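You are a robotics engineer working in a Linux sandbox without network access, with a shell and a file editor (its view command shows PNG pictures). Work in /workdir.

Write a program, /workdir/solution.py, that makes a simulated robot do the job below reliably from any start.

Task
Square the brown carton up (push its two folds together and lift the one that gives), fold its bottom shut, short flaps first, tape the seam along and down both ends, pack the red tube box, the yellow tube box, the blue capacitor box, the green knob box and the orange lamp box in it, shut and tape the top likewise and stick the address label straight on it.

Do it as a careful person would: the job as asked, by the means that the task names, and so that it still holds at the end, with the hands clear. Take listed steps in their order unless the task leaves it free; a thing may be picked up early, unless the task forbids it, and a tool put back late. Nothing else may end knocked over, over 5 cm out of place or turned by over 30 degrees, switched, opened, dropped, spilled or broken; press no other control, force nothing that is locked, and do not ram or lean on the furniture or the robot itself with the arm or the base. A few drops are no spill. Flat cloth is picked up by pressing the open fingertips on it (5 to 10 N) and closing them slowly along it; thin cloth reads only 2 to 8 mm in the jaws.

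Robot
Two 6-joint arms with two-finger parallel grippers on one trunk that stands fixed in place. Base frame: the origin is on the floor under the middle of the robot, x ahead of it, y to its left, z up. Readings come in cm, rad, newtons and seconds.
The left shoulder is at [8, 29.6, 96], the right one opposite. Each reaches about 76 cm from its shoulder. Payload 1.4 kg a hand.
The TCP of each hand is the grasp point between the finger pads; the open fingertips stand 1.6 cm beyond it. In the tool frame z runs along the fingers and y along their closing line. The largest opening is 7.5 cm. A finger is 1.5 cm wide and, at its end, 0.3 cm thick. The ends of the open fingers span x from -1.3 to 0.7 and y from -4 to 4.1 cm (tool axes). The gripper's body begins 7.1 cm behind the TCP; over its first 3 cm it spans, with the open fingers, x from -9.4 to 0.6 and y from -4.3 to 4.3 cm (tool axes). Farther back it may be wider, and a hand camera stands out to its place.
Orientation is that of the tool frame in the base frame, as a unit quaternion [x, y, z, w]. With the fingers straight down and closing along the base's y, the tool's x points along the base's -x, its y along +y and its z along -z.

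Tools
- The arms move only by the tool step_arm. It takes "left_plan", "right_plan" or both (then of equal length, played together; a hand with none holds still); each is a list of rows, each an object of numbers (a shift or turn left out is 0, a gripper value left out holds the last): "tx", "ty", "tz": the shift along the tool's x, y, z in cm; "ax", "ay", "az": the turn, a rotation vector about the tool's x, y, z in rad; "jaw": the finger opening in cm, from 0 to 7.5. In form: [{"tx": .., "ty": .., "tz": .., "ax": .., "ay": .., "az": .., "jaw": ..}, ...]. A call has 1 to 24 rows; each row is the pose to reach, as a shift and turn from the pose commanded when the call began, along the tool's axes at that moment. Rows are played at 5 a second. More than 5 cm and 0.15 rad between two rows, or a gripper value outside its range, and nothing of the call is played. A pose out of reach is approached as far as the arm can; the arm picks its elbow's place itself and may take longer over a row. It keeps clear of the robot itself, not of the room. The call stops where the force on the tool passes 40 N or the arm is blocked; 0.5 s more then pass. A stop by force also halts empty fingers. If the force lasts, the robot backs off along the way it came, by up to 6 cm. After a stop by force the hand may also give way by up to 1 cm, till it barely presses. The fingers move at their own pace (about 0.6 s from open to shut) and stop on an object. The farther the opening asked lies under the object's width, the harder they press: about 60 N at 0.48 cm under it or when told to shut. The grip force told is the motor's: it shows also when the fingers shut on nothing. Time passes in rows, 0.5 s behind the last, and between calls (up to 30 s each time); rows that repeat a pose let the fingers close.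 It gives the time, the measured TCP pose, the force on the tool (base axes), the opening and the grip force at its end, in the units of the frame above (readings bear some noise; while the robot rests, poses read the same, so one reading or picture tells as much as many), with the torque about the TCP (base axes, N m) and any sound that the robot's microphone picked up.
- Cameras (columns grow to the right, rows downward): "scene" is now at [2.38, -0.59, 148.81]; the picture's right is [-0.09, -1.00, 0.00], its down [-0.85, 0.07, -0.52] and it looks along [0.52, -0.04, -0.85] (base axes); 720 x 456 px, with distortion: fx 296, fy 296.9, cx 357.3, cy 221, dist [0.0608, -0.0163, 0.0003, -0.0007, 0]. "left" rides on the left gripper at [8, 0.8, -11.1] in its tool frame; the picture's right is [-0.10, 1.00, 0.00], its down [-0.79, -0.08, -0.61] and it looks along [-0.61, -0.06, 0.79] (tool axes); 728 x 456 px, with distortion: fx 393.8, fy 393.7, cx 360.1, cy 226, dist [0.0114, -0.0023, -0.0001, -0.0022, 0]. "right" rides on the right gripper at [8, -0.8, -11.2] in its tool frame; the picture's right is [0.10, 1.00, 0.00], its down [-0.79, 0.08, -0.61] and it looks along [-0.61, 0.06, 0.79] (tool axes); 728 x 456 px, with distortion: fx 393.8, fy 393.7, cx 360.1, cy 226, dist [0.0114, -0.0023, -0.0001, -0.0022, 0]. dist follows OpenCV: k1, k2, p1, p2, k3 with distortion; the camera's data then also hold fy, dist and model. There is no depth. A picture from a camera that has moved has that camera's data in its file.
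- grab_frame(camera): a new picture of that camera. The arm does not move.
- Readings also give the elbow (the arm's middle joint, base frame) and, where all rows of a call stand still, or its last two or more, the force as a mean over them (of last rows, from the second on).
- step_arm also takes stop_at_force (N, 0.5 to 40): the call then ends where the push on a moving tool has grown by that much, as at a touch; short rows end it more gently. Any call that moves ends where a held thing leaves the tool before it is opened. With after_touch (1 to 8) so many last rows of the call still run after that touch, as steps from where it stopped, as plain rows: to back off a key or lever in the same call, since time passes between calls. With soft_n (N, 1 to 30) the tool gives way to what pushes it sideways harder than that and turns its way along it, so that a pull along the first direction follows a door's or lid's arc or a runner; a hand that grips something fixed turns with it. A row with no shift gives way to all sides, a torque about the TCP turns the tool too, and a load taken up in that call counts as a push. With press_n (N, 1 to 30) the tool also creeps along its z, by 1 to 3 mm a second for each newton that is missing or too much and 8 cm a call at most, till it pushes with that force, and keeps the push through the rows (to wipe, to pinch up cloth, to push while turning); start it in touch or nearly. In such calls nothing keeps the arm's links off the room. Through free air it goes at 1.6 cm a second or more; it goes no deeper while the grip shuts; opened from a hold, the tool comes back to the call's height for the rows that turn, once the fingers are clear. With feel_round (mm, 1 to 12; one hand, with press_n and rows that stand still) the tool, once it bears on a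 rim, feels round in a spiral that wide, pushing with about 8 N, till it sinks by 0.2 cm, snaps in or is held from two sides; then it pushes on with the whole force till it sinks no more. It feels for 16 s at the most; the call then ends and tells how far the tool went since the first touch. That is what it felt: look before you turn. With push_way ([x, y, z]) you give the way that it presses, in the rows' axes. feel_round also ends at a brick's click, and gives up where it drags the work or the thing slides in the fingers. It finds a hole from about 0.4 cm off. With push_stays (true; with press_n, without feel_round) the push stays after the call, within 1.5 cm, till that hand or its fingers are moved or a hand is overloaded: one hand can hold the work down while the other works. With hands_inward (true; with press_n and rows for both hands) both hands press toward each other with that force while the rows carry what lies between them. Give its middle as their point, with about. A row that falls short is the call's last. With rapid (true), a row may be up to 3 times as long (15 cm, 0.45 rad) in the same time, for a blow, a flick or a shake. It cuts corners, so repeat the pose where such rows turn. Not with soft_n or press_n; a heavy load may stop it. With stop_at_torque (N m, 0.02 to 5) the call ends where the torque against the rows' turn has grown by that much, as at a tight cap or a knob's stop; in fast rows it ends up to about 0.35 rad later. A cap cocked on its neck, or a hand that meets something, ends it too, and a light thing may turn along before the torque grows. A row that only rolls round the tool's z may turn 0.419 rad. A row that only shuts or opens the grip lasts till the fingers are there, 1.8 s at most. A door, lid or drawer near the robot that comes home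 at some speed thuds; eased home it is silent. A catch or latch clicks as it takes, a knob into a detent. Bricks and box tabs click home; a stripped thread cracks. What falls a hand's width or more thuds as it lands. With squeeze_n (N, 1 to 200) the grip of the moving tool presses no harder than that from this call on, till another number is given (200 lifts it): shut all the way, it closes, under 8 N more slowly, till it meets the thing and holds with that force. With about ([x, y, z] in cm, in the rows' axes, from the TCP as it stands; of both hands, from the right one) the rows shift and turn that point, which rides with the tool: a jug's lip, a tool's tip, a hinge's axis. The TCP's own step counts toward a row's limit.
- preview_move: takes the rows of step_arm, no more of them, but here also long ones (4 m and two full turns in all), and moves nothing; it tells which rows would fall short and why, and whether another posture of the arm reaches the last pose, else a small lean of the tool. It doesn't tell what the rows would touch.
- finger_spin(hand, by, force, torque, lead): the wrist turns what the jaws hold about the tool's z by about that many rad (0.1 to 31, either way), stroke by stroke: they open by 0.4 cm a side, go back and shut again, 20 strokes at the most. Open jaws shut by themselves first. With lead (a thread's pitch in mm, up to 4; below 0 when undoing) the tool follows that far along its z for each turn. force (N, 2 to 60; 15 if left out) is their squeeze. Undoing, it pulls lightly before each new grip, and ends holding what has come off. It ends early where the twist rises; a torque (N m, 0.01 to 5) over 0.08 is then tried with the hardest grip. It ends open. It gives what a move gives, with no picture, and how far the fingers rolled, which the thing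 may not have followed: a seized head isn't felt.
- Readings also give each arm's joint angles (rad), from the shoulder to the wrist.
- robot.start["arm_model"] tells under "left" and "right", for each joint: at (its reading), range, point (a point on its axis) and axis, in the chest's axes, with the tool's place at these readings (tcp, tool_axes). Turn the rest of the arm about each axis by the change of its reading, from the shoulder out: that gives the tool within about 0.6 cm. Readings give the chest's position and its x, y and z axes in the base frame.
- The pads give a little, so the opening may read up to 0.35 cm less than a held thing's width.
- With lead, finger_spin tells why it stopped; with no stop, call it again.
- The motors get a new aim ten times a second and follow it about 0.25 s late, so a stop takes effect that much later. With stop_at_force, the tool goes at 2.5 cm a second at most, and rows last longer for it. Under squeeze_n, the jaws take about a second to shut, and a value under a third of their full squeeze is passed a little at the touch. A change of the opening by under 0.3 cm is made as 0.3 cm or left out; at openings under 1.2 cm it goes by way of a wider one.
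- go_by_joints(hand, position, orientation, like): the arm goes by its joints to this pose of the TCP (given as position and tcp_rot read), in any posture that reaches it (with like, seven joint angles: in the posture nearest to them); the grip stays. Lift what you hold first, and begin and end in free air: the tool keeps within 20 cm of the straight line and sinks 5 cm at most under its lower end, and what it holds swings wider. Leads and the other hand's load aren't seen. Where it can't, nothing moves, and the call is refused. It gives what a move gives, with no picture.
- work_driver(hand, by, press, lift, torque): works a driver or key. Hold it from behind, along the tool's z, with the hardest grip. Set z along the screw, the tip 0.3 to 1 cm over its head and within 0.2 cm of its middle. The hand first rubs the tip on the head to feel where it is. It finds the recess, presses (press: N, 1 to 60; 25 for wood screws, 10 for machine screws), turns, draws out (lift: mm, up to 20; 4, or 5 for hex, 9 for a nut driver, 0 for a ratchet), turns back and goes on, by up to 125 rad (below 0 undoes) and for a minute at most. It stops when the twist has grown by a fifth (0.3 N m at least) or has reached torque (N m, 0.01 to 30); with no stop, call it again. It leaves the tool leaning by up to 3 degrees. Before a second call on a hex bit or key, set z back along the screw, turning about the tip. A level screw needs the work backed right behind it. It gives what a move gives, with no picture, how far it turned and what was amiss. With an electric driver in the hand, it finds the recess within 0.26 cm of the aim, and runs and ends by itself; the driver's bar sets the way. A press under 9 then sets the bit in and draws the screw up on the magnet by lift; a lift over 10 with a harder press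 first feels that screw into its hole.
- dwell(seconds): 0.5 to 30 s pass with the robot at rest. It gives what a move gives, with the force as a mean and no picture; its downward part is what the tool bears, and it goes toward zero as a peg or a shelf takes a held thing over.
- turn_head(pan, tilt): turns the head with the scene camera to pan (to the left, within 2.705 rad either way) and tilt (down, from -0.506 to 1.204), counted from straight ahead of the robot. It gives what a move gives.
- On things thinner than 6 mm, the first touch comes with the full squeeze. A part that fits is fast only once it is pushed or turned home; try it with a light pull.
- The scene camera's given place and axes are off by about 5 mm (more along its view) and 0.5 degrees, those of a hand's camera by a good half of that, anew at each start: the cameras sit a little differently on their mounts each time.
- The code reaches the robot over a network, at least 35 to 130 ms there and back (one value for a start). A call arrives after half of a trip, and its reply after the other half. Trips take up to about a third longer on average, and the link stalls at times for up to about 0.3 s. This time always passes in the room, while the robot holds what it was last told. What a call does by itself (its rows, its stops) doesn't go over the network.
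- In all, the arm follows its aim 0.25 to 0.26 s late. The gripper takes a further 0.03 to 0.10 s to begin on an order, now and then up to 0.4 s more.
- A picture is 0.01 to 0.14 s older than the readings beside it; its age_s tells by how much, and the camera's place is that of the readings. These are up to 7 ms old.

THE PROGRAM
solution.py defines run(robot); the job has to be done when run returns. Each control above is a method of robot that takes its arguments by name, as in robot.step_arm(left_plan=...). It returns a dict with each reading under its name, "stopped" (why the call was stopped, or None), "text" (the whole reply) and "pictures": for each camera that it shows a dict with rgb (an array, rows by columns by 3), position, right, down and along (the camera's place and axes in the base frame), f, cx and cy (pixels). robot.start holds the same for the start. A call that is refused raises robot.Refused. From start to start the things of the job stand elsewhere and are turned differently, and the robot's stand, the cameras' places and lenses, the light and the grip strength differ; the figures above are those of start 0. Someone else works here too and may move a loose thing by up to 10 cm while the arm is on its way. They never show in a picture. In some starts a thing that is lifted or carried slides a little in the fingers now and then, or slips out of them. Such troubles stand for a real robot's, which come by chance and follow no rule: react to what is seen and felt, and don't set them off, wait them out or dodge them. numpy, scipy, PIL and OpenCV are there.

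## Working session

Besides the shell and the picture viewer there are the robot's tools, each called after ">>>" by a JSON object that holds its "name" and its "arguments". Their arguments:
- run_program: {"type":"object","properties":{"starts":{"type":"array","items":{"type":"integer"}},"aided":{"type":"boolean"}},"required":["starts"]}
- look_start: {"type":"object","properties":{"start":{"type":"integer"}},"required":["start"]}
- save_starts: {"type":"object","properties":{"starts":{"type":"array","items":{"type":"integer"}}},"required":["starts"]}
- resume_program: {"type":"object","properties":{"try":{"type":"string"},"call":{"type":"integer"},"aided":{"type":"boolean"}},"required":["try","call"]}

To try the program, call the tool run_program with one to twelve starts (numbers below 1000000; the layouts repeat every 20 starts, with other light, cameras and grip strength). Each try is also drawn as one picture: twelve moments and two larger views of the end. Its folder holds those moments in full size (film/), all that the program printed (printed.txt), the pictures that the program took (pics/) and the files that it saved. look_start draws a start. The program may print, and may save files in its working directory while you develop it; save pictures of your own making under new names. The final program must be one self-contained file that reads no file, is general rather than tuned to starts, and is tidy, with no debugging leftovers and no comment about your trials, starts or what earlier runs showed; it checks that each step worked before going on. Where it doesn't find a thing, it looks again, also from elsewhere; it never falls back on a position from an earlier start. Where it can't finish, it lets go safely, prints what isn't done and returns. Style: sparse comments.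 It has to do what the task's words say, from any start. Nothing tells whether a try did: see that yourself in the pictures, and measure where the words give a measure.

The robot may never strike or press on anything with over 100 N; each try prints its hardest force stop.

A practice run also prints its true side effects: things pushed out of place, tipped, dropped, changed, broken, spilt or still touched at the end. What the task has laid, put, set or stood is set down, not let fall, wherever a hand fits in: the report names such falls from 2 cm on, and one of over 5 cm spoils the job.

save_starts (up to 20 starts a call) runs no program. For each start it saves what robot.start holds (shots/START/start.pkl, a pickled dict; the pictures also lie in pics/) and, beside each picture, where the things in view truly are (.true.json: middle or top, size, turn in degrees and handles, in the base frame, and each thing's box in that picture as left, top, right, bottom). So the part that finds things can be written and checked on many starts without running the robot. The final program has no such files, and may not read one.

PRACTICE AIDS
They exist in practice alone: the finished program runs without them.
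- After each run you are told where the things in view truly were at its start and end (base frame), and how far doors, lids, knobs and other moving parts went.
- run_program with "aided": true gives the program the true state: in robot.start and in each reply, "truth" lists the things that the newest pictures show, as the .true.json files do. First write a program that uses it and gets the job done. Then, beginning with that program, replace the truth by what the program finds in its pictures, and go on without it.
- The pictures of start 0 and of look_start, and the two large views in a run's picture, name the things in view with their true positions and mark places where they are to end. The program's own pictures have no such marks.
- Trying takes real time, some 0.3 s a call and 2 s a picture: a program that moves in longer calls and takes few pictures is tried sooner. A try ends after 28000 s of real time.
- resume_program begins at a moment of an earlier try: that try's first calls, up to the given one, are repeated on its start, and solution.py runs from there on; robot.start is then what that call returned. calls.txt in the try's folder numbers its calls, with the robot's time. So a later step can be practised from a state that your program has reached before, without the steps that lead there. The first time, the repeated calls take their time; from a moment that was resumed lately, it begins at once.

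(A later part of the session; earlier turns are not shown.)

```bash
cd /workdir; sed -n 1,400p src/d_job.py
```

```text
# ---------------------------------------------------------------- the job

FLOOR = TABLE + 0.8
SLOTS = {'red': (-2.4, 0), 'yellow': (3, 0), 'blue': (-2.5, 4), 'green': (3.2, 4), 'orange': (0.5, 0)}
ROLLER, GUN_WEIGHT = vec(10.35, -6.1, 0), vec(-0.8, -1, 0)
GUN_BALLS = np.array([[0, 0, 0, 5.6], [6.7, -4.8, 0, 2.8], [10.2, -5.4, 0, 3]] + [[x, -2.8, 0, 1.8] for x in (-17.5, -14.5, -11.5)])
TAPING_GRIP = vec(-7.7, -2.8, -0.4), ry(-15) @ rz(180) @ DOWN
TURNING_GRIP = vec(-9.3, -2.8, -0.3), ry(-20) @ DOWN
LABEL_GRIP = tip(vec(-3.7, 0, 0), ry(-65) @ rz(-90) @ DOWN)
LABEL_PLACE = -3.8
BULK = {'gun': {'gun': cuboid([-18.8, 5], [-5, 5], [-2.9, 3.1]), 'roller': cuboid([4, 11.8], [-7.4, -2.5], [-2.9, 3.1])},
        'label': {'label': cuboid([-5.7, 5.7], [-3.8, 3.8], [-0.3, 0.3]), 'feeder': cuboid([-2.7, 12.6], [-5.3, 5.3], [-7.5, 1.5])},
        'paper': {'paper': cuboid([-6.2, 6.2], [-6.2, 6.2], [0, 30])},
        **{name: {name: cuboid(*zip(-size / 2, size / 2))} for name, size in BOXES.items()}}


def standoff(pose):
    """Where a hand sees what it would take at this pose."""
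    return compose(pose, (vec(1, 0, -9), np.eye(3)))


def approach(pose):
    return [standoff(pose), raised(pose, 3.5), pose]


class Job:
    def __init__(self, body, sight):
        self.body, self.sight = body, sight
        self.left, self.right = self.arms = body.arms
        self.room, self.poses = body.room, sight.poses
        self.unpacked = list(BOXES)
        self.carton = self.bench = self.edges = self.gun_home = None

    # ---- getting about

    def rate(self, arm, way, without=()):
        """How well a list of poses is within reach and clear of the room: 1.2 at best, bad below 0."""
        solved = [arm.solve(*pose) for pose in way]
        reach = np.degrees(min(room for _, room in solved)) / 8
        return reach - 100 if reach < 0.3 else min(1.2, reach, *map(self.body.gauge(arm, without), [q for q, _ in solved]))

    def best(self, arm, options, way, without=()):
        """The option whose way rates best, the earlier of equals."""
        most, choice = -np.inf, None
        for k, option in enumerate(options):
            if most < 1.2 - 0.005 * k and (rating := self.rate(arm, way(option), without) - 0.005 * k) > most:
                most, choice = rating, option
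        return choice

    def rest(self, *arms):
        for arm in arms or self.arms:
            if not arm.busy:
                self.body.travel(arm, HOME)

    def recover(self):
        """Lifts the hands, sets down what they carry and takes them out of the way; a hand on the seam stays."""
        for arm in self.arms:
            if arm.width < 0.8:
                self.drop_cargo(arm)
            if arm.busy:
                self.hold()
            elif np.abs(arm.goal - HOME).max() > 0.2:
                self.body.shift(arm, 8 * unit(2 * Z - arm.target[1][:, 2]))
        for arm in self.arms:
            if arm.cargo:
                self.lay_gun(self.poses['gun']) if arm.cargo[0] == 'gun' else self.set_down(arm, self.zones())
        self.rest()

    def give_up(self):
        self.left.busy = False
        for _ in range(2):
            try:
                return self.recover()
            except (Failed, self.body.robot.Refused) as trouble:
                print(f'Cannot clear the hands: {trouble}')

    def drop_cargo(self, arm):
        arm.cargo, arm.weight, arm.held = None, None, arm.held[:0]

    def attempt(self, action, *args, tries=3):
        for _ in range(tries - 1):
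            try:
                return action(*args)
            except Failed as trouble:
                print(f'Trying again: {trouble}')
                self.recover()
        return action(*args)

    # ---- knowing the room

    def note(self, name, pose=None):
        """Keeps a thing's pose, also as an obstacle."""
        pose = self.poses[name] = pose or self.poses[name]
        if name == 'label':
            pose = self.poses[name] = pose[0], rz(wrap(heading(pose[1]), 180))
        self.room.update({part: around(pose, corners) for part, corners in BULK[name].items()})
        return pose

    def place(self, carton):
        self.carton, self.room['carton'] = carton, carton.block
        self.poses['carton'], self.sight.shapes['carton'] = carton.base, carton.shape

    def survey(self):
        body, room = self.body, self.room
        unknown = {'far': block(98, 0, 0, 50, 80, 31), 'low': block(50, 0, 0, 50, 80, 12), 'wall': block(0, 94, 0, 100, 50, 90)}
        room.update(unknown)
        body.note(body.robot.turn_head(pan=0, tilt=0.98))
        self.rest()
        views = self.sight.calibrate()
        for name in THINGS:
            if not (self.sight.spot(name, views) or self.sight.spot(name, self.sight.sweep())):
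                raise Failed(f'the {name} is nowhere to be seen')
        del room['far'], room['low']
        x, y, _ = self.poses['table'][0]
        self.edges = x - TABLE_HALF[0], y + TABLE_HALF[1], y - TABLE_HALF[1]
        room['wall'] = block(0, self.edges[1] + 50, 0, 100, 50, 90)
        room['card'] = *compose(self.poses['card'], (vec(7.7, 0, 13.3), ry(30))), vec(0.8, 21.4, 15.4)
        for name in ('gun', 'paper', 'label', *BOXES):
            self.note(name)
        self.place(self.sight.flat_carton(views))
        spots = [(x, y) for x in np.arange(41, 34, -1.0) for y in np.arange(0, -6, -1.0) if x > self.edges[0] + 10]
        self.bench = max(spots, key=lambda s: min(self.leeway(block(*s, 0, 14, 12.6)), 1.5) + 0.05 * (s[0] + s[1]))

    @property
    def aslant(self):
        """The carton's place and yaw at which the wrists can do the long flaps and the label."""
        return max(self.bench[0] - 1.5, 37), min(self.bench[1], -3), 19

    def leeway(self, zone):
        """Distance of a zone from the things that have to stay where they are."""
        P, R, _ = self.room['card']
        card = P - 10 * R[:, 2], R, vec(0.8, 21.4, 5.4)
        return min(apart(zone, other) for other in (card, self.room['label'], self.room['feeder'], self.room['paper']))

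    def search(self, name):
        self.rest()
        if not self.sight.spot(name, self.sight.sweep()):
            raise Failed(f'the {name} is nowhere to be seen')
        return self.note(name)

    def look(self):
        """Measures the carton, with the hands out of the way, and catches up with boxes that have moved."""
        self.rest()
        view = self.sight.shoot()
        for reach, swing in ((5, 20), (14, 60)):
            carton, score = self.sight.carton(view, self.carton, reach, swing)
            if score > 0.4:
                break
        else:
            raise Failed(f'the carton is not {self.carton.stance} as it should be')
        self.place(carton)
        for name in self.unpacked:
            pose, score = self.sight.measure(name, view, 12)
            if score > 0.6 and np.linalg.norm(pose[0] - self.poses[name][0]) > 1.5:
                self.note(name, pose)
        return view

    def shows(self, view, carton):
        """Whether a view shows this state of the carton rather than the one last noted."""
        return self.sight.carton(view, carton)[1] > self.sight.carton(view, self.carton)[1]

    def reach_for(self, arm, name, grips, opening):
        """Looks at a thing from close by and brings the open hand round it; gives the grip taken."""
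        body, without = self.body, ['table', *BULK[name]]
        for _ in range(5):
            before = self.poses[name]
            grip = self.best(arm, grips, lambda g: approach(compose(before, g)), without)
            body.travel(arm, standoff(compose(before, grip)), jaw=7)
            if not self.sight.spot(name, [self.sight.shoot(arm)], 12):
                self.search(name)
                continue
            P, R = self.poses[name]
            pose = self.note(name, (P, before[1] @ rz(wrap(heading(R) - heading(before[1]), 360 if name == 'gun' else 180))))
            if np.linalg.norm(P - before[0]) < 2 and pose[1][:, 0] @ before[1][:, 0] > 0.98:
                break
        else:
            raise Failed(f'the {name} is not where it seemed to be')
        pose = compose(pose, grip)
        body.move(arm, (pose[0] - 4 * X @ self.poses[name][1].T, pose[1]) if name == 'label' else raised(pose, 3.5),
                  speed=1.5, jaws={arm: opening})
        body.settle(arm)
        body.move(arm, pose, speed=0.8)
        return grip

    def stroke(self, ways, force):
        """Sets closed fingertips down on something and draws it along lists of poses."""
        body = self.body
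        for arm, way in ways.items():
            body.travel(arm, raised(way[0], 5), jaw=0)
        body.glide({arm: way[0] for arm, way in ways.items()}, speed=1)
        body.press({arm: -force * Z for arm in ways})
        rows = [[(b, force * (0.5 * unit(b[0] - a[0] + 1e-6) - Z)) for a, b in zip(way, way[1:])] for way in ways.values()]
        body.track([dict(zip(ways, row)) for row in zip(*rows)])
        body.press({arm: 0 * Z for arm in ways}, 4)
        body.glide({arm: raised(way[-1], 5) for arm, way in ways.items()})

    # ---- squaring up

    def flat_way(self, goal):
        """The flat carton's way to a goal: it turns about its middle before, while or after it shifts."""
        start, middle = self.carton, sum(FOLDS) / 2 * Y
        ends = [placed(carton.base, middle) for carton in (start, goal)]
        n = 4 + int(np.linalg.norm(ends[1] - ends[0]) + abs(goal.yaw - start.yaw) / 3)
        ways = []
        for shifting, turning in (((0, 1), (0, 1)), ((0, 0.35), (0.25, 1)), ((0.5, 1), (0, 0.5))):
            ways.append([])
            for share in np.linspace(0, 1, n):
                yaw = np.interp(share, turning, (start.yaw, goal.yaw))
                x, y, _ = ends[0] + (ends[1] - ends[0]) * np.interp(share, shifting, (0, 1)) - rz(yaw) @ middle
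                ways[-1].append(Carton('flat', x, y, yaw))
        return max(ways, key=lambda way: sum(min(self.leeway(carton.block), 1.5) for carton in way))

    def lay_out(self):
        """Clears the bench and draws the flat carton onto it."""
        x, y = self.bench
        while x > 32.5 and self.leeway(block(x, y + 4, 0, 13.6, 16.3)) < 0.7:
            x -= 0.5
        goal = Carton('flat', x, y, 0)
        for _ in range(4):
            way = self.flat_way(goal)
            self.make_room([(P, R, half + 1) for P, R, half in (carton.block for carton in way[::3] + [goal])] + [block(x, y - 30, 0, 7, 9)])
            self.look()
            if self.carton.near(goal, 1, 2.5):
                return
            way = self.flat_way(goal)

            def poses(arm, point):
                points = [placed(carton.base, vec(*point, 1.1)) for carton in way]
                return [tip(P, rz(np.degrees(np.arctan2(*(P - arm.base)[1::-1]))) @ ry(-6) @ DOWN) for P in points]
            ways = {}
            for arm in self.arms:
                points = [(a, sum(FOLDS) / 2 - arm.sign * b) for b in (17, 14, 11, 8, 5) for a in (0, -10, 10)]
                ways[arm] = poses(arm, self.best(arm, points, lambda point: poses(arm, point)[::2], ['carton', 'table']))
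            self.stroke(ways, 8)
            self.place(goal)
            self.look()
        raise Failed('the flat carton does not slide')

    def square_up(self):
        """Pushes the two folds together, lifts the right one and bends the corners past square, so that they stay."""
        body, left, right = self.body, self.left, self.right
        self.lay_out()
        c, (a, b) = self.carton, FOLDS
        W, grips = rz(c.yaw), {left: rx(-35) @ ry(-10) @ DOWN, right: rx(38) @ ry(-10) @ DOWN}

        def hand(arm, y, z, fy=0, fz=0):
            return compose(c.base, tip(vec(0, y, z), grips[arm])), W @ vec(0, fy, fz)

        def arc(angle, fy=0, fz=0):
            return hand(right, y + 17 * (1 - np.cos(np.radians(angle))), z + 17 * np.sin(np.radians(angle)) - 0.6, fy, fz)
        body.travel(left, hand(left, a + 1.7, 6)[0], jaw=0)
        body.travel(right, hand(right, b - 1.7, 6)[0], jaw=0)
        body.track([{left: hand(left, a + 1.7, h), right: hand(right, b - 1.7, h)} for h in steps(6, 0.2, 7)])
        body.press({left: -3 * Z, right: -3 * Z}, 4)
        low, z = left.tip[2] - TABLE - 0.2, right.tip[2] - TABLE + 0.6
        body.glide({left: hand(left, a + 0.4, low)[0], right: hand(right, b - 1.7, z)[0]}, speed=0.4)
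        body.settle(right)
        body.move(right, hand(right, b + 0.1, z)[0], speed=0.4)
        body.press({left: W @ vec(0, -6, -6), right: W @ vec(0, 6, 0)})
        y = placed(inverse(c.base), right.tip)[1]
        body.track([{right: hand(right, b + 0.1, z + h, 6)} for h in steps(0, 2, 5)])
        body.press({left: W @ vec(0, -14, -8), right: W @ vec(0, 14, 0)})
        frames = []
        for angle in steps(7.5, 85, 31):
            _, fy, fz = unit(vec(0, a, 0) - placed(inverse(c.base), arc(angle)[0][0])) * np.interp(angle, [8, 30], [14, 6])
            frames.append({left: hand(left, a + 0.4, low, -fy, -4), right: arc(angle, fy, fz)})
        body.track(frames)
        body.press({left: W @ vec(0, -2, -4), right: W @ vec(0, 2.5, -8)})
        body.press({left: 0 * Z})
        self.place(Carton('lying', c.x, c.y, c.yaw))
        body.move(left, hand(left, a + 4, 4)[0], speed=0.7)
        body.move(left, hand(left, a + 10, 16)[0])
        self.rest(left)
        body.track([{right: arc(angle, force / 4 * (angle < 120), -force)} for angle, force in zip(steps(85, 150, 22), steps(9, 3.5, 22))])
        body.wait(4)
        body.track([{right: arc(angle)} for angle in steps(150, 50, 28)])
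        body.shift(right, W @ vec(0, -5, 3), speed=0.8)
        self.rest()
        view = self.sight.shoot()
        if self.shows(view, c):
            self.place(c)
            raise Failed('the carton is still flat')
        self.look()

    # ---- moving the carton

    def slide(self, goal):
        """Takes the carton between both open hands and slides it."""
        body, start = self.body, self.carton
        depth = -3.5 if start.stance == 'inverted' else -2.5
        grips = {}
        for arm in self.arms:
            options = [ry(pitch) @ rx(arm.sign * lean) @ rz(roll) @ DOWN
                       for roll in (-90, 90) for lean in (45, 35) for pitch in (0, -8)]
            point = vec(0, -arm.sign * (LONG + 3), depth)
            grips[arm] = self.best(arm, options, lambda R: [c.at(point, R) for c in (start, goal)], ['carton'])

        def hands(carton, gap, force=0, up=0):
            return {arm: carton.push(vec(0, -arm.sign * (LONG + 0.2 + gap), depth + up), R, arm.sign * force * Y)
                    for arm, R in grips.items()}
        for arm, (pose, _) in hands(start, 4, up=4).items():
            body.travel(arm, pose, jaw=6)
        n = 3 + int(np.linalg.norm(goal.middle - start.middle) + abs(goal.yaw - start.yaw) / 3)
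        body.track([hands(start, g, up=max(0, 2 * g - 4)) for g in steps(4, 0, 8)] + [hands(start, 0, f) for f in steps(0, 8, 4)]
                   + [hands(start.toward(goal, s), 0, 8) for s in steps(0, 1, n)]
                   + [hands(goal, 0, f) for f in steps(8, 0, 4)] + [hands(goal, g, up=g) for g in steps(0, 4, 5)])
        self.place(goal)
        self.look()

    def bring(self, x, y, yaw, cm, degrees):
        goal = replace(self.carton, x=x, y=y, yaw=yaw)
        for _ in range(3):
            if not self.carton.near(goal, cm, degrees):
                self.slide(goal)
        if not self.carton.near(goal, cm + 2, degrees + 5):
            raise Failed('the carton does not slide')

    def spin(self, by):
        """One clockwise stroke with a fingertip at each of two opposite corners."""
        body, start = self.body, self.carton
        normal = wrap(start.yaw + 67, 90) - 67
        wall, half = (SHORT, LONG) if abs(wrap(normal - start.yaw, 180)) < 45 else (LONG, SHORT)
        by = min(by, normal + 117)
        drift = vec(self.aslant[0] + 1, self.bench[1]) - start.middle[:2]
        drift *= min(1, by / 25 / max(np.linalg.norm(drift), 0.1))
        goal = replace(start, x=start.x + drift[0], y=start.y + drift[1], yaw=start.yaw - by)

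        def pose(arm, R, share, gap=0, up=0):
            frame = start.toward(goal, share).frame[0], rz(normal - by * share)
            return compose(frame, tip(vec(arm.sign * (wall + 0.7 + gap), -arm.sign * (half - 3.2), up - 2.5), R))
        options = {self.right: [rz(a) @ ry(-b) @ rz(c) @ DOWN for a, b, c in ((105, 45, 0), (105, 40, -30), (90, 30, -30))],
                   self.left: [rz(a) @ ry(-b) @ rz(c) @ DOWN for a, b, c in ((45, 45, 0), (60, 40, 0), (30, 50, -30), (45, 40, 30), (45, 30, 0), (45, 20, 0))]}
        grips = {arm: self.best(arm, Rs, lambda R: [pose(arm, R, s, 2.5 * (s in (0, 1))) for s in np.linspace(0, 1, 7)], ['carton'])
                 for arm, Rs in options.items()}

        def hands(*args):
            return {arm: (pose(arm, R, *args), None) for arm, R in grips.items()}
        for arm, (P, _) in hands(0, 2.5, 5).items():
            body.travel(arm, P, jaw=0)
        body.track([hands(0, 2.5, z) for z in steps(5, 0, 4)] + [hands(0, g) for g in steps(2.5, 0, 4)]
                   + [hands(s) for s in steps(0, 1, 2 + int(by / 3.5))]
                   + [hands(1, g) for g in steps(0, 2, 3)] + [hands(1, 2, z) for z in steps(0, 5, 4)])
        self.place(goal)
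        self.look()

    def turn_round(self, yaw):
        """Half a turn on the table; the carton's frame is then turned back, to about this yaw."""
        for _ in range(6):
            if self.carton.yaw + 180 < yaw + 12:
                return self.place(replace(self.carton, yaw=self.carton.yaw + 180))
            self.spin(self.carton.yaw + 183 - yaw)
        raise Failed('the carton does not turn')

    def tumble(self, stance, flaps, pitch, grip):
        """Lifts the carton between both hands at grip (ahead of, above its middle) and rolls it by pitch."""
        self.make_room()
        body, start, goal = self.body, self.carton, Carton(stance, *self.bench, 0, flaps)
        ends = (start.middle + rz(start.yaw) @ vec(grip[0], 0, grip[1]), goal.middle + ry(pitch) @ vec(grip[0], 0, grip[1]))
        high = max(ends[0][2], ends[1][2]) + (4.5 if 'inverted' in (start.stance, stance) else 4)

        def hands(way, share, gap=0, force=0, z=None, weight=0):
            carton = start.toward(goal, way)
            W = rz(carton.yaw)
            point = carton.middle + W @ ry(pitch * share) @ vec(grip[0], 0, grip[1])
            point[2] = (ends[int(share)][2] if z is None else z) + max(0, 2 * gap - 3)
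            return {arm: (tip(point - arm.sign * (LONG + 0.2 + gap) * W[:, 1],
                              W @ ry(middle + pitch * (share - 0.5)) @ rx(arm.sign * (78 - 2 * gap)) @ rz(-arm.sign * 90) @ DOWN),
                          arm.sign * force * W[:, 1] + weight * Z) for arm in self.arms}

        def carried(s):
            return hands(np.interp(s, [0.04, 0.3], [0, 1]), np.interp(s, [0.12, 0.88], [0, 1]), 0, 10, weight=1.3,
                         z=np.interp(s, [0, 0.28, 0.72, 1], [ends[0][2], high, high, ends[1][2] + 1]))
        reach = {}
        for middle in range(-42, -13, 4):
            reach[middle] = sum(min(arm.solve(*pose)[1] - 0.15, 0) for s in np.linspace(0, 1, 9) for arm, (pose, _) in carried(s).items())
        middle = max(reach, key=lambda m: reach[m] - 1e-4 * abs(m + 30))
        for arm, (pose, _) in hands(0, 0, 3.5).items():
            body.travel(arm, pose, jaw=4)
        body.track([hands(0, 0, g) for g in steps(3.5, 0, 10)] + [hands(0, 0, 0, f) for f in steps(0, 10, 6)])
        floor = ends[1][2] - 0.3
        body.track([carried(s) for s in steps(0, 1, 38)] + [hands(1, 1, 0, 10, floor + u, u) for u in steps(1.3, 0, 5)])
        body.track([hands(1, 1, 0, f, floor) for f in steps(10, 0, 5)] + [hands(1, 1, g) for g in steps(0, 3.5, 7)])
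        self.place(goal)
        if self.shows(self.look(), start):
            self.place(start)
            self.look()
            raise Failed('the carton has not turned over')

    def turn_bottom_up(self):
        self.attempt(self.tumble, 'inverted', 4, 90, (0, 0))

    def stand_upright(self):
        self.attempt(self.tumble, 'lying', 0, -90, (0, -1.3))
        self.attempt(self.tumble, 'upright', 4, -90, (2.6, 2.5))

    # ---- boxes

    def arm_for(self, name):
```

```bash
cd /workdir; sed -n 401,800p src/d_job.py; cat src/e_run.py
```

```text
        return self.right if self.poses[name][0][1] < -12 else self.left

    def box_grips(self, name, tilts):
        size = BOXES[name]
        return [(rz(flip) @ vec(along, 0, 2.4 - size[2] / 2), rz(flip) @ ry(-tilt) @ DOWN)
                for tilt in tilts for along in (0, -size[0] / 5, size[0] / 5) for flip in (0, 180)]

    def room_to_grip(self, arm, name, pose, tilts):
        arm.width, width = min(BOXES[name][1] + 2.2, 7.5), arm.width
        rating = max(self.rate(arm, approach(compose(pose, grip)), [name, 'table']) for grip in self.box_grips(name, tilts))
        arm.width = width
        return rating

    def draw_out(self, arm, name, tilts):
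        """Draws a box by its top to where the fingers fit round it."""
        P, R, half = self.room[name]
        others = [solid for k, solid in self.room.items() if k not in (name, 'table', 'platform')]
        shifts = [d * rz(a) @ X for d in (3, 6, 9) for a in range(0, 360, 30)]
        shifts = [s for s in shifts if all(apart((P + k * s, R, half), other) > 0.3 for k in (0.5, 1) for other in others)]
        shift = max(shifts, default=None, key=lambda s: self.room_to_grip(arm, name, (P + s, R), tilts) - 0.02 * np.linalg.norm(s))
        if shift is None:
            return

        def way(G):
            return [tip(P + half[2] * Z + k * shift, G) for k in np.linspace(0, 1, 10)]
        self.body.jaws({arm: 0})
        options = [rz(a) @ rx(lean) @ DOWN for lean in (0, 15, -15, 30, -30) for a in range(-120, 121, 30)]
        self.stroke({arm: way(self.best(arm, options, lambda G: [raised(way(G)[0], 5)] + way(G)[::3], [name]))}, 4)
        self.note(name, (P + shift, R))

    def pick(self, arm, name, tilts):
        """Takes a box by its sides with the fingers leaning along it."""
        body, size = self.body, BOXES[name]
        if self.room_to_grip(arm, name, self.poses[name], tilts) < -0.3:
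            self.draw_out(arm, name, tilts)
        opening = min(size[1] + 2.2, 7.5)
        body.jaws({arm: opening})
        grip = self.reach_for(arm, name, self.box_grips(name, tilts), opening)
        body.jaws({arm: 0}, squeeze_n=14)
        if abs(arm.width - size[1] + 0.15) > 0.6:
            body.jaws({arm: opening})
            raise Failed(f'the fingers missed the {name} box')
        P, R = inverse(grip)
        arm.held = np.array([[*(P + R[:, 0] * x), 3] for x in np.linspace(-1, 1, 3) * (size[0] / 2 - 1.5)])
        arm.cargo = name, compose((0 * Z, rz(0 if grip[1][0, 0] < 0 else 180)), grip)
        del self.room[name]
        P, R = arm.target
        ways = [[(P + aside * k + up * Z, R) for k, up in ((0.4, 1), (1, 2), (1, 4), (1, 7))]
                for aside in [0 * X] + [2.5 * rz(a) @ X for a in range(0, 360, 45)]]
        body.track([{arm: (pose, None)} for pose in self.best(arm, ways, lambda way: way[1:], ['table']) for _ in range(2)])

    def release(self, arm, by):
        if arm.width < 0.8:
            raise Failed(f'the {arm.cargo[0]} box slipped out')
        self.body.jaws({arm: min(arm.width + by, 7.5)})
        self.drop_cargo(arm)

    def free_spot(self, arm, name, grip, zones):
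        """A place for a box outside the zones, with room for the fingers beside it and beside its neighbours."""
        half, (near, left, right) = BOXES[name] / 2, self.edges
        others = zones + [(P, R, h + vec(1, 3, 0) * (k in BOXES) + 2 * (k == 'gun'))
                          for k, (P, R, h) in self.room.items() if k not in ('table', 'platform')]
        spots = []
        for x in np.arange(max(near, 22) + 3, 64, 2):
            for y in np.arange(right + 3, -14, 2) if arm is self.right else np.arange(left - 3, 10, -2):
                for yaw in (0, 90, 45, 135):
                    P, R, _ = spot = block(x, y, yaw, *half[:2], 2 * half[2])
                    if x - np.abs(R[0]) @ half > near and right < y - np.abs(R[1]) @ half and y + np.abs(R[1]) @ half < left:
                        gap = min(apart(spot, other) for other in others)
                        if gap > 0:
                            spots.append((min(gap, 1.5) + 0.02 * abs(y) - 0.03 * abs(x - 40), P, R))
        poses = [(P, R @ rz(flip)) for _, P, R in sorted(spots, key=lambda s: -s[0]) for flip in (0, 180)]
        arm.width, width = min(arm.width + 2.2, 7.5), arm.width
        pose = next((pose for least in (0.9, 0.4, 0) for pose in poses
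                     if self.rate(arm, approach(compose(pose, grip)) + [raised(compose(pose, grip), 8)], ['table']) > least), None)
        arm.width = width
        if not pose:
            raise Failed(f'no place to put the {name} box aside')
        return pose

    def set_down(self, arm, zones):
        body, (name, grip) = self.body, arm.cargo
        pose = self.free_spot(arm, name, grip, zones)
        body.travel(arm, raised(compose(pose, grip), 7))
        body.move(arm, raised(compose(pose, grip), 2), speed=1.2)
        body.settle(arm)
        body.move(arm, compose(pose, grip), speed=0.5)
        self.release(arm, 2)
        body.shift(arm, 8 * Z)
        self.note(name, pose)

    def put_aside(self, name, zones):
        arm = self.arm_for(name)
        self.pick(arm, name, (25, 15, 0))
        self.set_down(arm, zones)

    def zones(self):
        """Where the carton and the hands that turn it will be."""
        x, y = self.bench
        return [block(x, y, 0, 17, 17), block(x + 2, y, 0, 9, 33.5)]

    def make_room(self, more=()):
        zones = self.zones() + list(more)
        for name in sorted(self.unpacked, key=lambda n: -abs(self.poses[n][0][1])):
            if min(apart(self.room[name], zone) for zone in zones) < 0:
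                self.attempt(self.put_aside, name, [(P, R, half + 0.7) for P, R, half in zones])
        self.rest()

    def pack_box(self, name):
        body, c, arm, size = self.body, self.carton, self.arm_for(name), BOXES[name]
        self.rest(self.right if arm is self.left else self.left)
        self.pick(arm, name, (25, 15))
        ((along, _, up), G), (x, level) = arm.cargo[1], SLOTS[name]
        y = min(1 + 0.165 * np.degrees(np.arcsin(G[0, 2])), 11.1 - size[0] / 2 + along)
        R = rz(c.yaw + arm.sign * 90) @ G
        P = vec(c.x, c.y, FLOOR + level + size[2] / 2 + up) + rz(c.yaw) @ vec(x, arm.sign * y, 0)
        above, inside = (vec(P[0], P[1], 100), ry(-20) @ R), (vec(P[0], P[1], 90), R)
        body.travel(arm, above)
        body.move(arm, inside, speed=1.2)
        body.settle(arm)
        body.move(arm, (P + 2 * Z, R), speed=1.2)
        body.move(arm, (P, R), speed=0.5)
        self.release(arm, 1)
        body.move(arm, inside, above, speed=1.5)
        self.unpacked.remove(name)

    def pack(self):
        for name in BOXES:
            self.attempt(self.pack_box, name)
        self.look()

    # ---- flaps

    def bend_short_flaps(self):
        """Creases both short flaps inward, far enough that they stay low."""
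        self.bring(*self.bench, 0, 3, 6)
        body, c = self.body, self.carton
        angles = (130, 130) if c.stance == 'inverted' else (125, 102)

        def hand(arm, a, out):
            s, k = np.sin(np.radians(a)), np.cos(np.radians(a))
            return c.at(vec(0, -arm.sign * (LONG - 0.1 - 6.5 * s + (0.4 + out) * k), 6.5 * k + (0.4 + out) * s - 0.35),
                        ry(-5) @ rx(arm.sign * np.interp(a, [0, 90], [60, 35])) @ rz(arm.sign * 90) @ DOWN)

        def hands(a, out=0):
            return {arm: (hand(arm, min(a, most), out), None) for arm, most in zip(self.arms, angles)}
        for arm, (pose, _) in hands(0, 4).items():
            body.travel(arm, pose, jaw=0)
        body.track([hands(a) for a in steps(-25, max(angles), 25)])
        body.wait(12)
        body.track([hands(a) for a in steps(max(angles), 65, 8)] + [hands(65, out) for out in steps(0, 7, 4)])
        self.place(replace(c, flaps=2))
        if self.shows(self.look(), c):
            self.place(replace(self.carton, flaps=4))
            raise Failed('the short flaps still stand')

    def ramp(self, side, angle, up=0, y=5.8, force=0):
        """The left hand's belly on the edge of the near (+1) or far (-1) long flap, which it folds by bearing down."""
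        arm = self.left
        R = (arm.hand(85, np.interp(angle, [10, 50, 90], [42, 58, 72]), -90) if side > 0
             else arm.hand(90, 70, np.interp(angle, [20, 60], [62, 72])))
        edge = R @ vec(-7.8, -2.1 * np.sign(R[2, 1]), -7.1)
        a = np.radians(angle)
        slope = min(np.arctan2(edge[2], side * edge[0]), np.pi / 2 - a)
        point = vec(side * (FLAP * np.sin(a) - SHORT - 3.2 * np.cos(slope)), y, FLAP * np.cos(a) + 0.2 + up - 3.2 * np.sin(slope))
        way = vec(side * np.sin(slope) * np.interp(angle, [20, 50], [1, 0.3]), 0, -np.cos(slope))
        return self.carton.push(point, R, force * 4.4 / np.sin(slope + max(a, 0.175)) * way)

    def fold(self, side, first, last):
        self.body.track([{self.left: self.ramp(side, a, force=min(1, 0.3 + a / 14))}
                         for a in np.linspace(first, last, int((last - first) / 4) + 1)])

    def shut(self):
        """Folds the long flaps over the short ones and leaves the left hand on the seam."""
        self.bring(*self.aslant, 2.5, 5)
        body, c, left, right = self.body, self.carton, self.left, self.right
        R = ry(-5) @ rx(42) @ rz(-90) @ DOWN
        body.travel(left, self.ramp(-1, 0, 4, y=16)[0], jaw=0)
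        body.travel(right, c.at(vec(-2.5, -6, 10), R), jaw=0)
        body.move(right, c.at(vec(-3, 6.5, 7), R))
        body.track([{right: c.push(vec(-3, 6.5, z), R, -np.interp(z, [-0.8, 3], [3.5, 0]) * Z)} for z in steps(7, -0.8, 10)])
        body.move(left, self.ramp(-1, 0, 3)[0], self.ramp(-1, 0, 0.3)[0], speed=1.2)
        self.fold(-1, 0, 52)
        body.move(right, c.at(vec(-3.5, 6.5, 2.5), R), c.at(vec(-3.5, -15, 4), ry(-8) @ R))
        self.fold(-1, 52, 90)
        R = right.hand(70, 50)
        body.move(right, c.at(vec(3, -6, 4), R))
        body.track([{right: c.push(vec(3, -6, z), R, -np.interp(z, [0.4, 2], [10, 0]) * Z)} for z in steps(4, 0.4, 7)])
        body.move(left, self.ramp(-1, 90, 3)[0], self.ramp(-1, 90, 5, y=16)[0])
        body.travel(left, self.ramp(1, 0, 3, y=16)[0])
        body.move(left, self.ramp(1, 0, 3)[0], self.ramp(1, 0, 0.3)[0], speed=1.2)
        self.fold(1, 0, 90)
        self.hold()
        body.shift(right, vec(0, -5, 6), speed=1.2)
        self.place(replace(c, flaps=0))
        if left.tip[2] > c.frame[0][2] + 1.8:
            raise Failed('the long flaps do not shut')
        self.look()

    def hold(self):
        self.body.press({self.left: -13 * Z}, at=vec(-3.5, 0, -1.5))
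        self.left.busy = True

    def hold_again(self):
        self.body.travel(self.left, self.ramp(1, 90, 6, y=12)[0], jaw=0)
        self.body.move(self.left, self.ramp(1, 90, 2)[0], self.ramp(1, 90)[0], speed=1.2)
        self.hold()

    def let_go(self):
        self.left.busy = False
        self.body.press({self.left: 0 * Z}, 3, at=vec(-3.5, 0, -1.5))
        self.body.shift(self.left, rz(self.carton.yaw) @ vec(0, 3, 4))

    # ---- tape

    def take_gun(self, grip):
        body, arm = self.body, self.right
        body.jaws({arm: 4.6})
        self.reach_for(arm, 'gun', [grip], 4.6)
        self.gun_home = self.gun_home or self.poses['gun']
        body.jaws({arm: 0}, squeeze_n=200)
        if not 1.5 < arm.width < 2.7:
            body.jaws({arm: 4.6})
            raise Failed('the fingers missed the tape gun')
        del self.room['gun'], self.room['roller']
        self.hold_gun(grip)
        body.shift(arm, 8 * Z, speed=1.2)

    @property
    def grip(self):
        return self.right.cargo[1]

    def hold_gun(self, grip):
        P, R = inverse(grip)
        self.right.cargo = 'gun', grip
        self.right.weight = 4 * Z, P + R @ GUN_WEIGHT
        self.right.held = np.c_[P + GUN_BALLS[:, :3] @ R.T, GUN_BALLS[:, 3]]

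    def check_gun(self):
        grip, score = self.sight.gun_grip(self.right, self.grip)
        if self.right.width < 1.5:
            raise Failed('the tape gun slipped out')
        if score > 0.15:
            self.hold_gun(grip)

    def lay_gun(self, gun):
        body, arm = self.body, self.right
        body.travel(arm, raised(compose(gun, self.grip), 8))
        self.check_gun()
        pose = compose(gun, self.grip)
        body.move(arm, raised(pose, 1.5), speed=1.2)
        body.settle(arm)
        body.move(arm, pose, speed=0.5)
        self.drop_cargo(arm)
        body.move(arm, pose)
        body.jaws({arm: 4.6})
        body.shift(arm, 8 * Z)
        self.note('gun', gun)

    def park_gun(self):
        """Lays the gun beside the bench, turned so that the hand can take it for taping."""
        others = self.zones() + [self.room[k] for k in ('card', *self.unpacked)]
        spots = [(vec(a, b, TABLE + THINGS['gun'][1]), rz(yaw)) for a in range(46, 62, 2)
                 for b in np.arange(self.edges[2] + 5, -36, 1.5) for yaw in (55, 65, 75)]

        def merit(spot):
            balls = [(P, np.eye(3), vec(r, r, r) * 0.9) for P, r in zip(placed(spot, GUN_BALLS[:, :3]), GUN_BALLS[:, 3])]
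            reach = min(self.right.solve(*pose)[1] for grip in (TURNING_GRIP, TAPING_GRIP) for pose in approach(compose(spot, grip)))
            return (min(2, *(apart(ball, other) for ball in balls for other in others)) + 15 * min(reach, 0.15)
                    - 0.03 * np.linalg.norm(spot[0][:2] - (52, -43)) - 0.01 * abs(heading(spot[1]) - 65))
        spot = max(spots, key=merit)
        self.take_gun(TURNING_GRIP)
        self.lay_gun(spot)

    def return_gun(self):
        self.take_gun(TURNING_GRIP)
        self.lay_gun(self.gun_home)
        if np.linalg.norm(self.search('gun')[0] - self.gun_home[0]) > 2.5:
            raise Failed('the tape gun is not back in its place')

    def gun_at(self, y, z, tilt, ahead=0, up=0):
        """The right hand's pose and force with the roller at (y, z) in the seam's plane."""
        R = rx(-tilt) @ np.column_stack([-Z, -Y, -X])
        gun = compose(self.carton.frame, (vec(0, y, z + 0.2) - R @ ROLLER, R))
        return compose(gun, self.grip), rz(self.carton.yaw) @ vec(0, ahead, up)

    def roll(self, start, *legs):
        """Moves the roller; tells whether tape was heard coming off the roll."""
        points = [start]
        for point, rows in legs:
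            points += steps(points[-1], point, rows)
        self.body.heard = ''
        self.body.track([{self.right: self.gun_at(*p)} for p in points[1:]], at=compose(inverse(self.grip), (ROLLER, DOWN))[0])
        return 'rip' in self.body.heard

    def bring_gun(self):
        self.take_gun(TAPING_GRIP)
        self.body.travel(self.right, self.gun_at(-LONG - 6.2, -4, 0)[0])
        self.check_gun()

    def strip(self):
        """Tape from halfway up the right end, over the edge and past the middle of the seam, which the left hand holds."""
        body, wall = self.body, -LONG - 1.2
        self.attempt(self.bring_gun)
        body.move(self.right, self.gun_at(wall - 1.5, -5.5, 5)[0], speed=1)
        body.settle(self.right)
        on_end = self.roll((wall - 1.5, -5.5, 5, 0, 0), ((wall, -5.5, 5, 0, 0), 4), ((wall, -5.5, 5, 7.5, 0), 6),
                           ((wall, -5, 5, 7, 1), 2), ((wall, -1.2, 5, 6.5, 1), 7))
        self.roll((wall, -1.2, 5, 6.5, 1), ((wall, -0.8, 5, 1, 0), 4), ((wall, 1.7, 5, 0, 0), 5), ((wall + 2.2, 1.7, 10, 0, 0), 4))
        on_top = self.roll((wall + 2.2, 1.7, 10, 0, 0), ((wall + 2.4, 1.2, 12, 0.5, -8.5), 5), ((wall + 4, 1.2, 15, 1.3, -8.5), 3),
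                           ((1, 1.2, 15, 1.3, -8.5), 14))
        self.let_go()
        self.rest(self.left)
        self.roll((1, 1.2, 15, 1.3, -8.5), ((4, 1.2, 15, 1.3, -8.5), 5), ((4, 1.2, 15, 0, 0), 4), ((4, 4, 10, 0, 0), 3), ((-10, 12, 0, 0, 0), 8))
        self.lay_gun(self.poses['gun'])
        self.look()
        if not (on_end and on_top):
            raise Failed('the tape did not take')

    def seal(self):
        """Shuts the flaps and tapes the seam from both ends."""
        self.attempt(self.bend_short_flaps)
        self.shut()
        self.strip()
        aim = (*self.bench, 0) if self.carton.stance == 'inverted' else self.aslant
        self.turn_round(aim[2])
        self.bring(*aim, 3, 6)
        self.hold_again()
        self.strip()

    # ---- label

    def stick_label(self):
        body, left, right = self.body, self.left, self.right
        self.look()
        c, x = self.carton, LABEL_PLACE
        self.reach_for(left, 'label', [LABEL_GRIP], 3.5)
        body.jaws({left: 0}, squeeze_n=200)
        for by, speed in (((0, 0, 2), 0.4), ((-1, 0, 3), 0.5), ((-3, 0, 4), 0.7), ((-6, 0, 4), 1)):
            body.shift(left, self.poses['label'][1] @ by, speed=speed)
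        del self.room['label']

        def held(angle, up=0, back=0):
            a = np.radians(angle)
            return c.at(vec(x, 9.4 * np.cos(a) - 5.7 + back, 9.4 * np.sin(a) + up), rz(-90) @ LABEL_GRIP[1])
        left.held = np.array([[0, -1, 6, 4], [0, -2, 9, 4]])
        body.travel(left, held(37, 5))
        left.held = left.held[:0]
        body.move(left, held(37, 1), speed=1)
        body.settle(left)
        body.move(left, *(held(angle) for angle in (37, 30, 20, 10, 5)), speed=0.45)
        G = right.hand(70, 30)
        body.travel(right, c.at(vec(x, -4.3, 4), G), jaw=0)
        body.move(right, c.at(vec(x, -4.3, 0.3), G), speed=0.8)
        body.press({right: -8 * Z})
        body.move(left, held(5, 0.7), jaws={left: 1.5})
        body.move(left, held(5, 0.7, 4), speed=0.5)
        body.move(left, held(10, 4, 5), speed=1.5)
        H = left.hand(60, 35)
        body.travel(left, c.at(vec(4.5, 8.5, 4), H), jaw=0)
        body.move(left, c.at(vec(4.5, 8.5, 0.3), H), speed=1)
        body.press({left: -11 * Z})
        for lane in (x, x - 2.4, x + 2.4):
            body.move(right, raised(right.target, 1.5), c.at(vec(lane, -5, 1.8), G))
            body.move(right, c.at(vec(lane, -5, 0.3), G), speed=0.8)
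            body.press({right: -6 * Z}, 3)
            body.track([{right: c.push(vec(lane, y, 0.3), G, vec(0, 2, -6))} for y in steps(-5, 5.2, 12)])
            body.press({right: 0 * Z}, 3)
        body.press({left: 0 * Z}, 3)
        body.glide({arm: raised(arm.target, 5) for arm in self.arms})
        view = self.look()
        (_, R), score = view.fit(THINGS['label'][0], compose(self.carton.frame, (vec(x, 0, 0.2), rz(90))), 4, 30)
        if score < 0.4 or abs(wrap(heading(R) - self.carton.yaw - 90, 180)) > 5:
            raise Failed('the label is not straight on the carton')

    def steps(self):
        return [('look over the table', self.survey),
                ('lay the tape gun ready', lambda: self.attempt(self.park_gun)),
                ('square the carton up', lambda: self.attempt(self.square_up)),
                ('turn it bottom up', self.turn_bottom_up),
                ('shut and tape its bottom', self.seal),
                ('stand it upright', self.stand_upright),
                ('pack the boxes', self.pack),
                ('shut and tape its top', self.seal),
                ('put the tape gun back', lambda: self.attempt(self.return_gun)),
                ('stick the label on', self.stick_label)]


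def run(robot):
    body = Body(robot)
    job = Job(body, Sight(body))
    todo = job.steps()
    while todo:
        try:
            todo[0][1]()
        except (Failed, robot.Refused) as trouble:
            print(f'Stopped: {trouble}. Not done: {", ".join(what for what, _ in todo)}.')
            return job.give_up()
        todo.pop(0)
    print('Done.')
```

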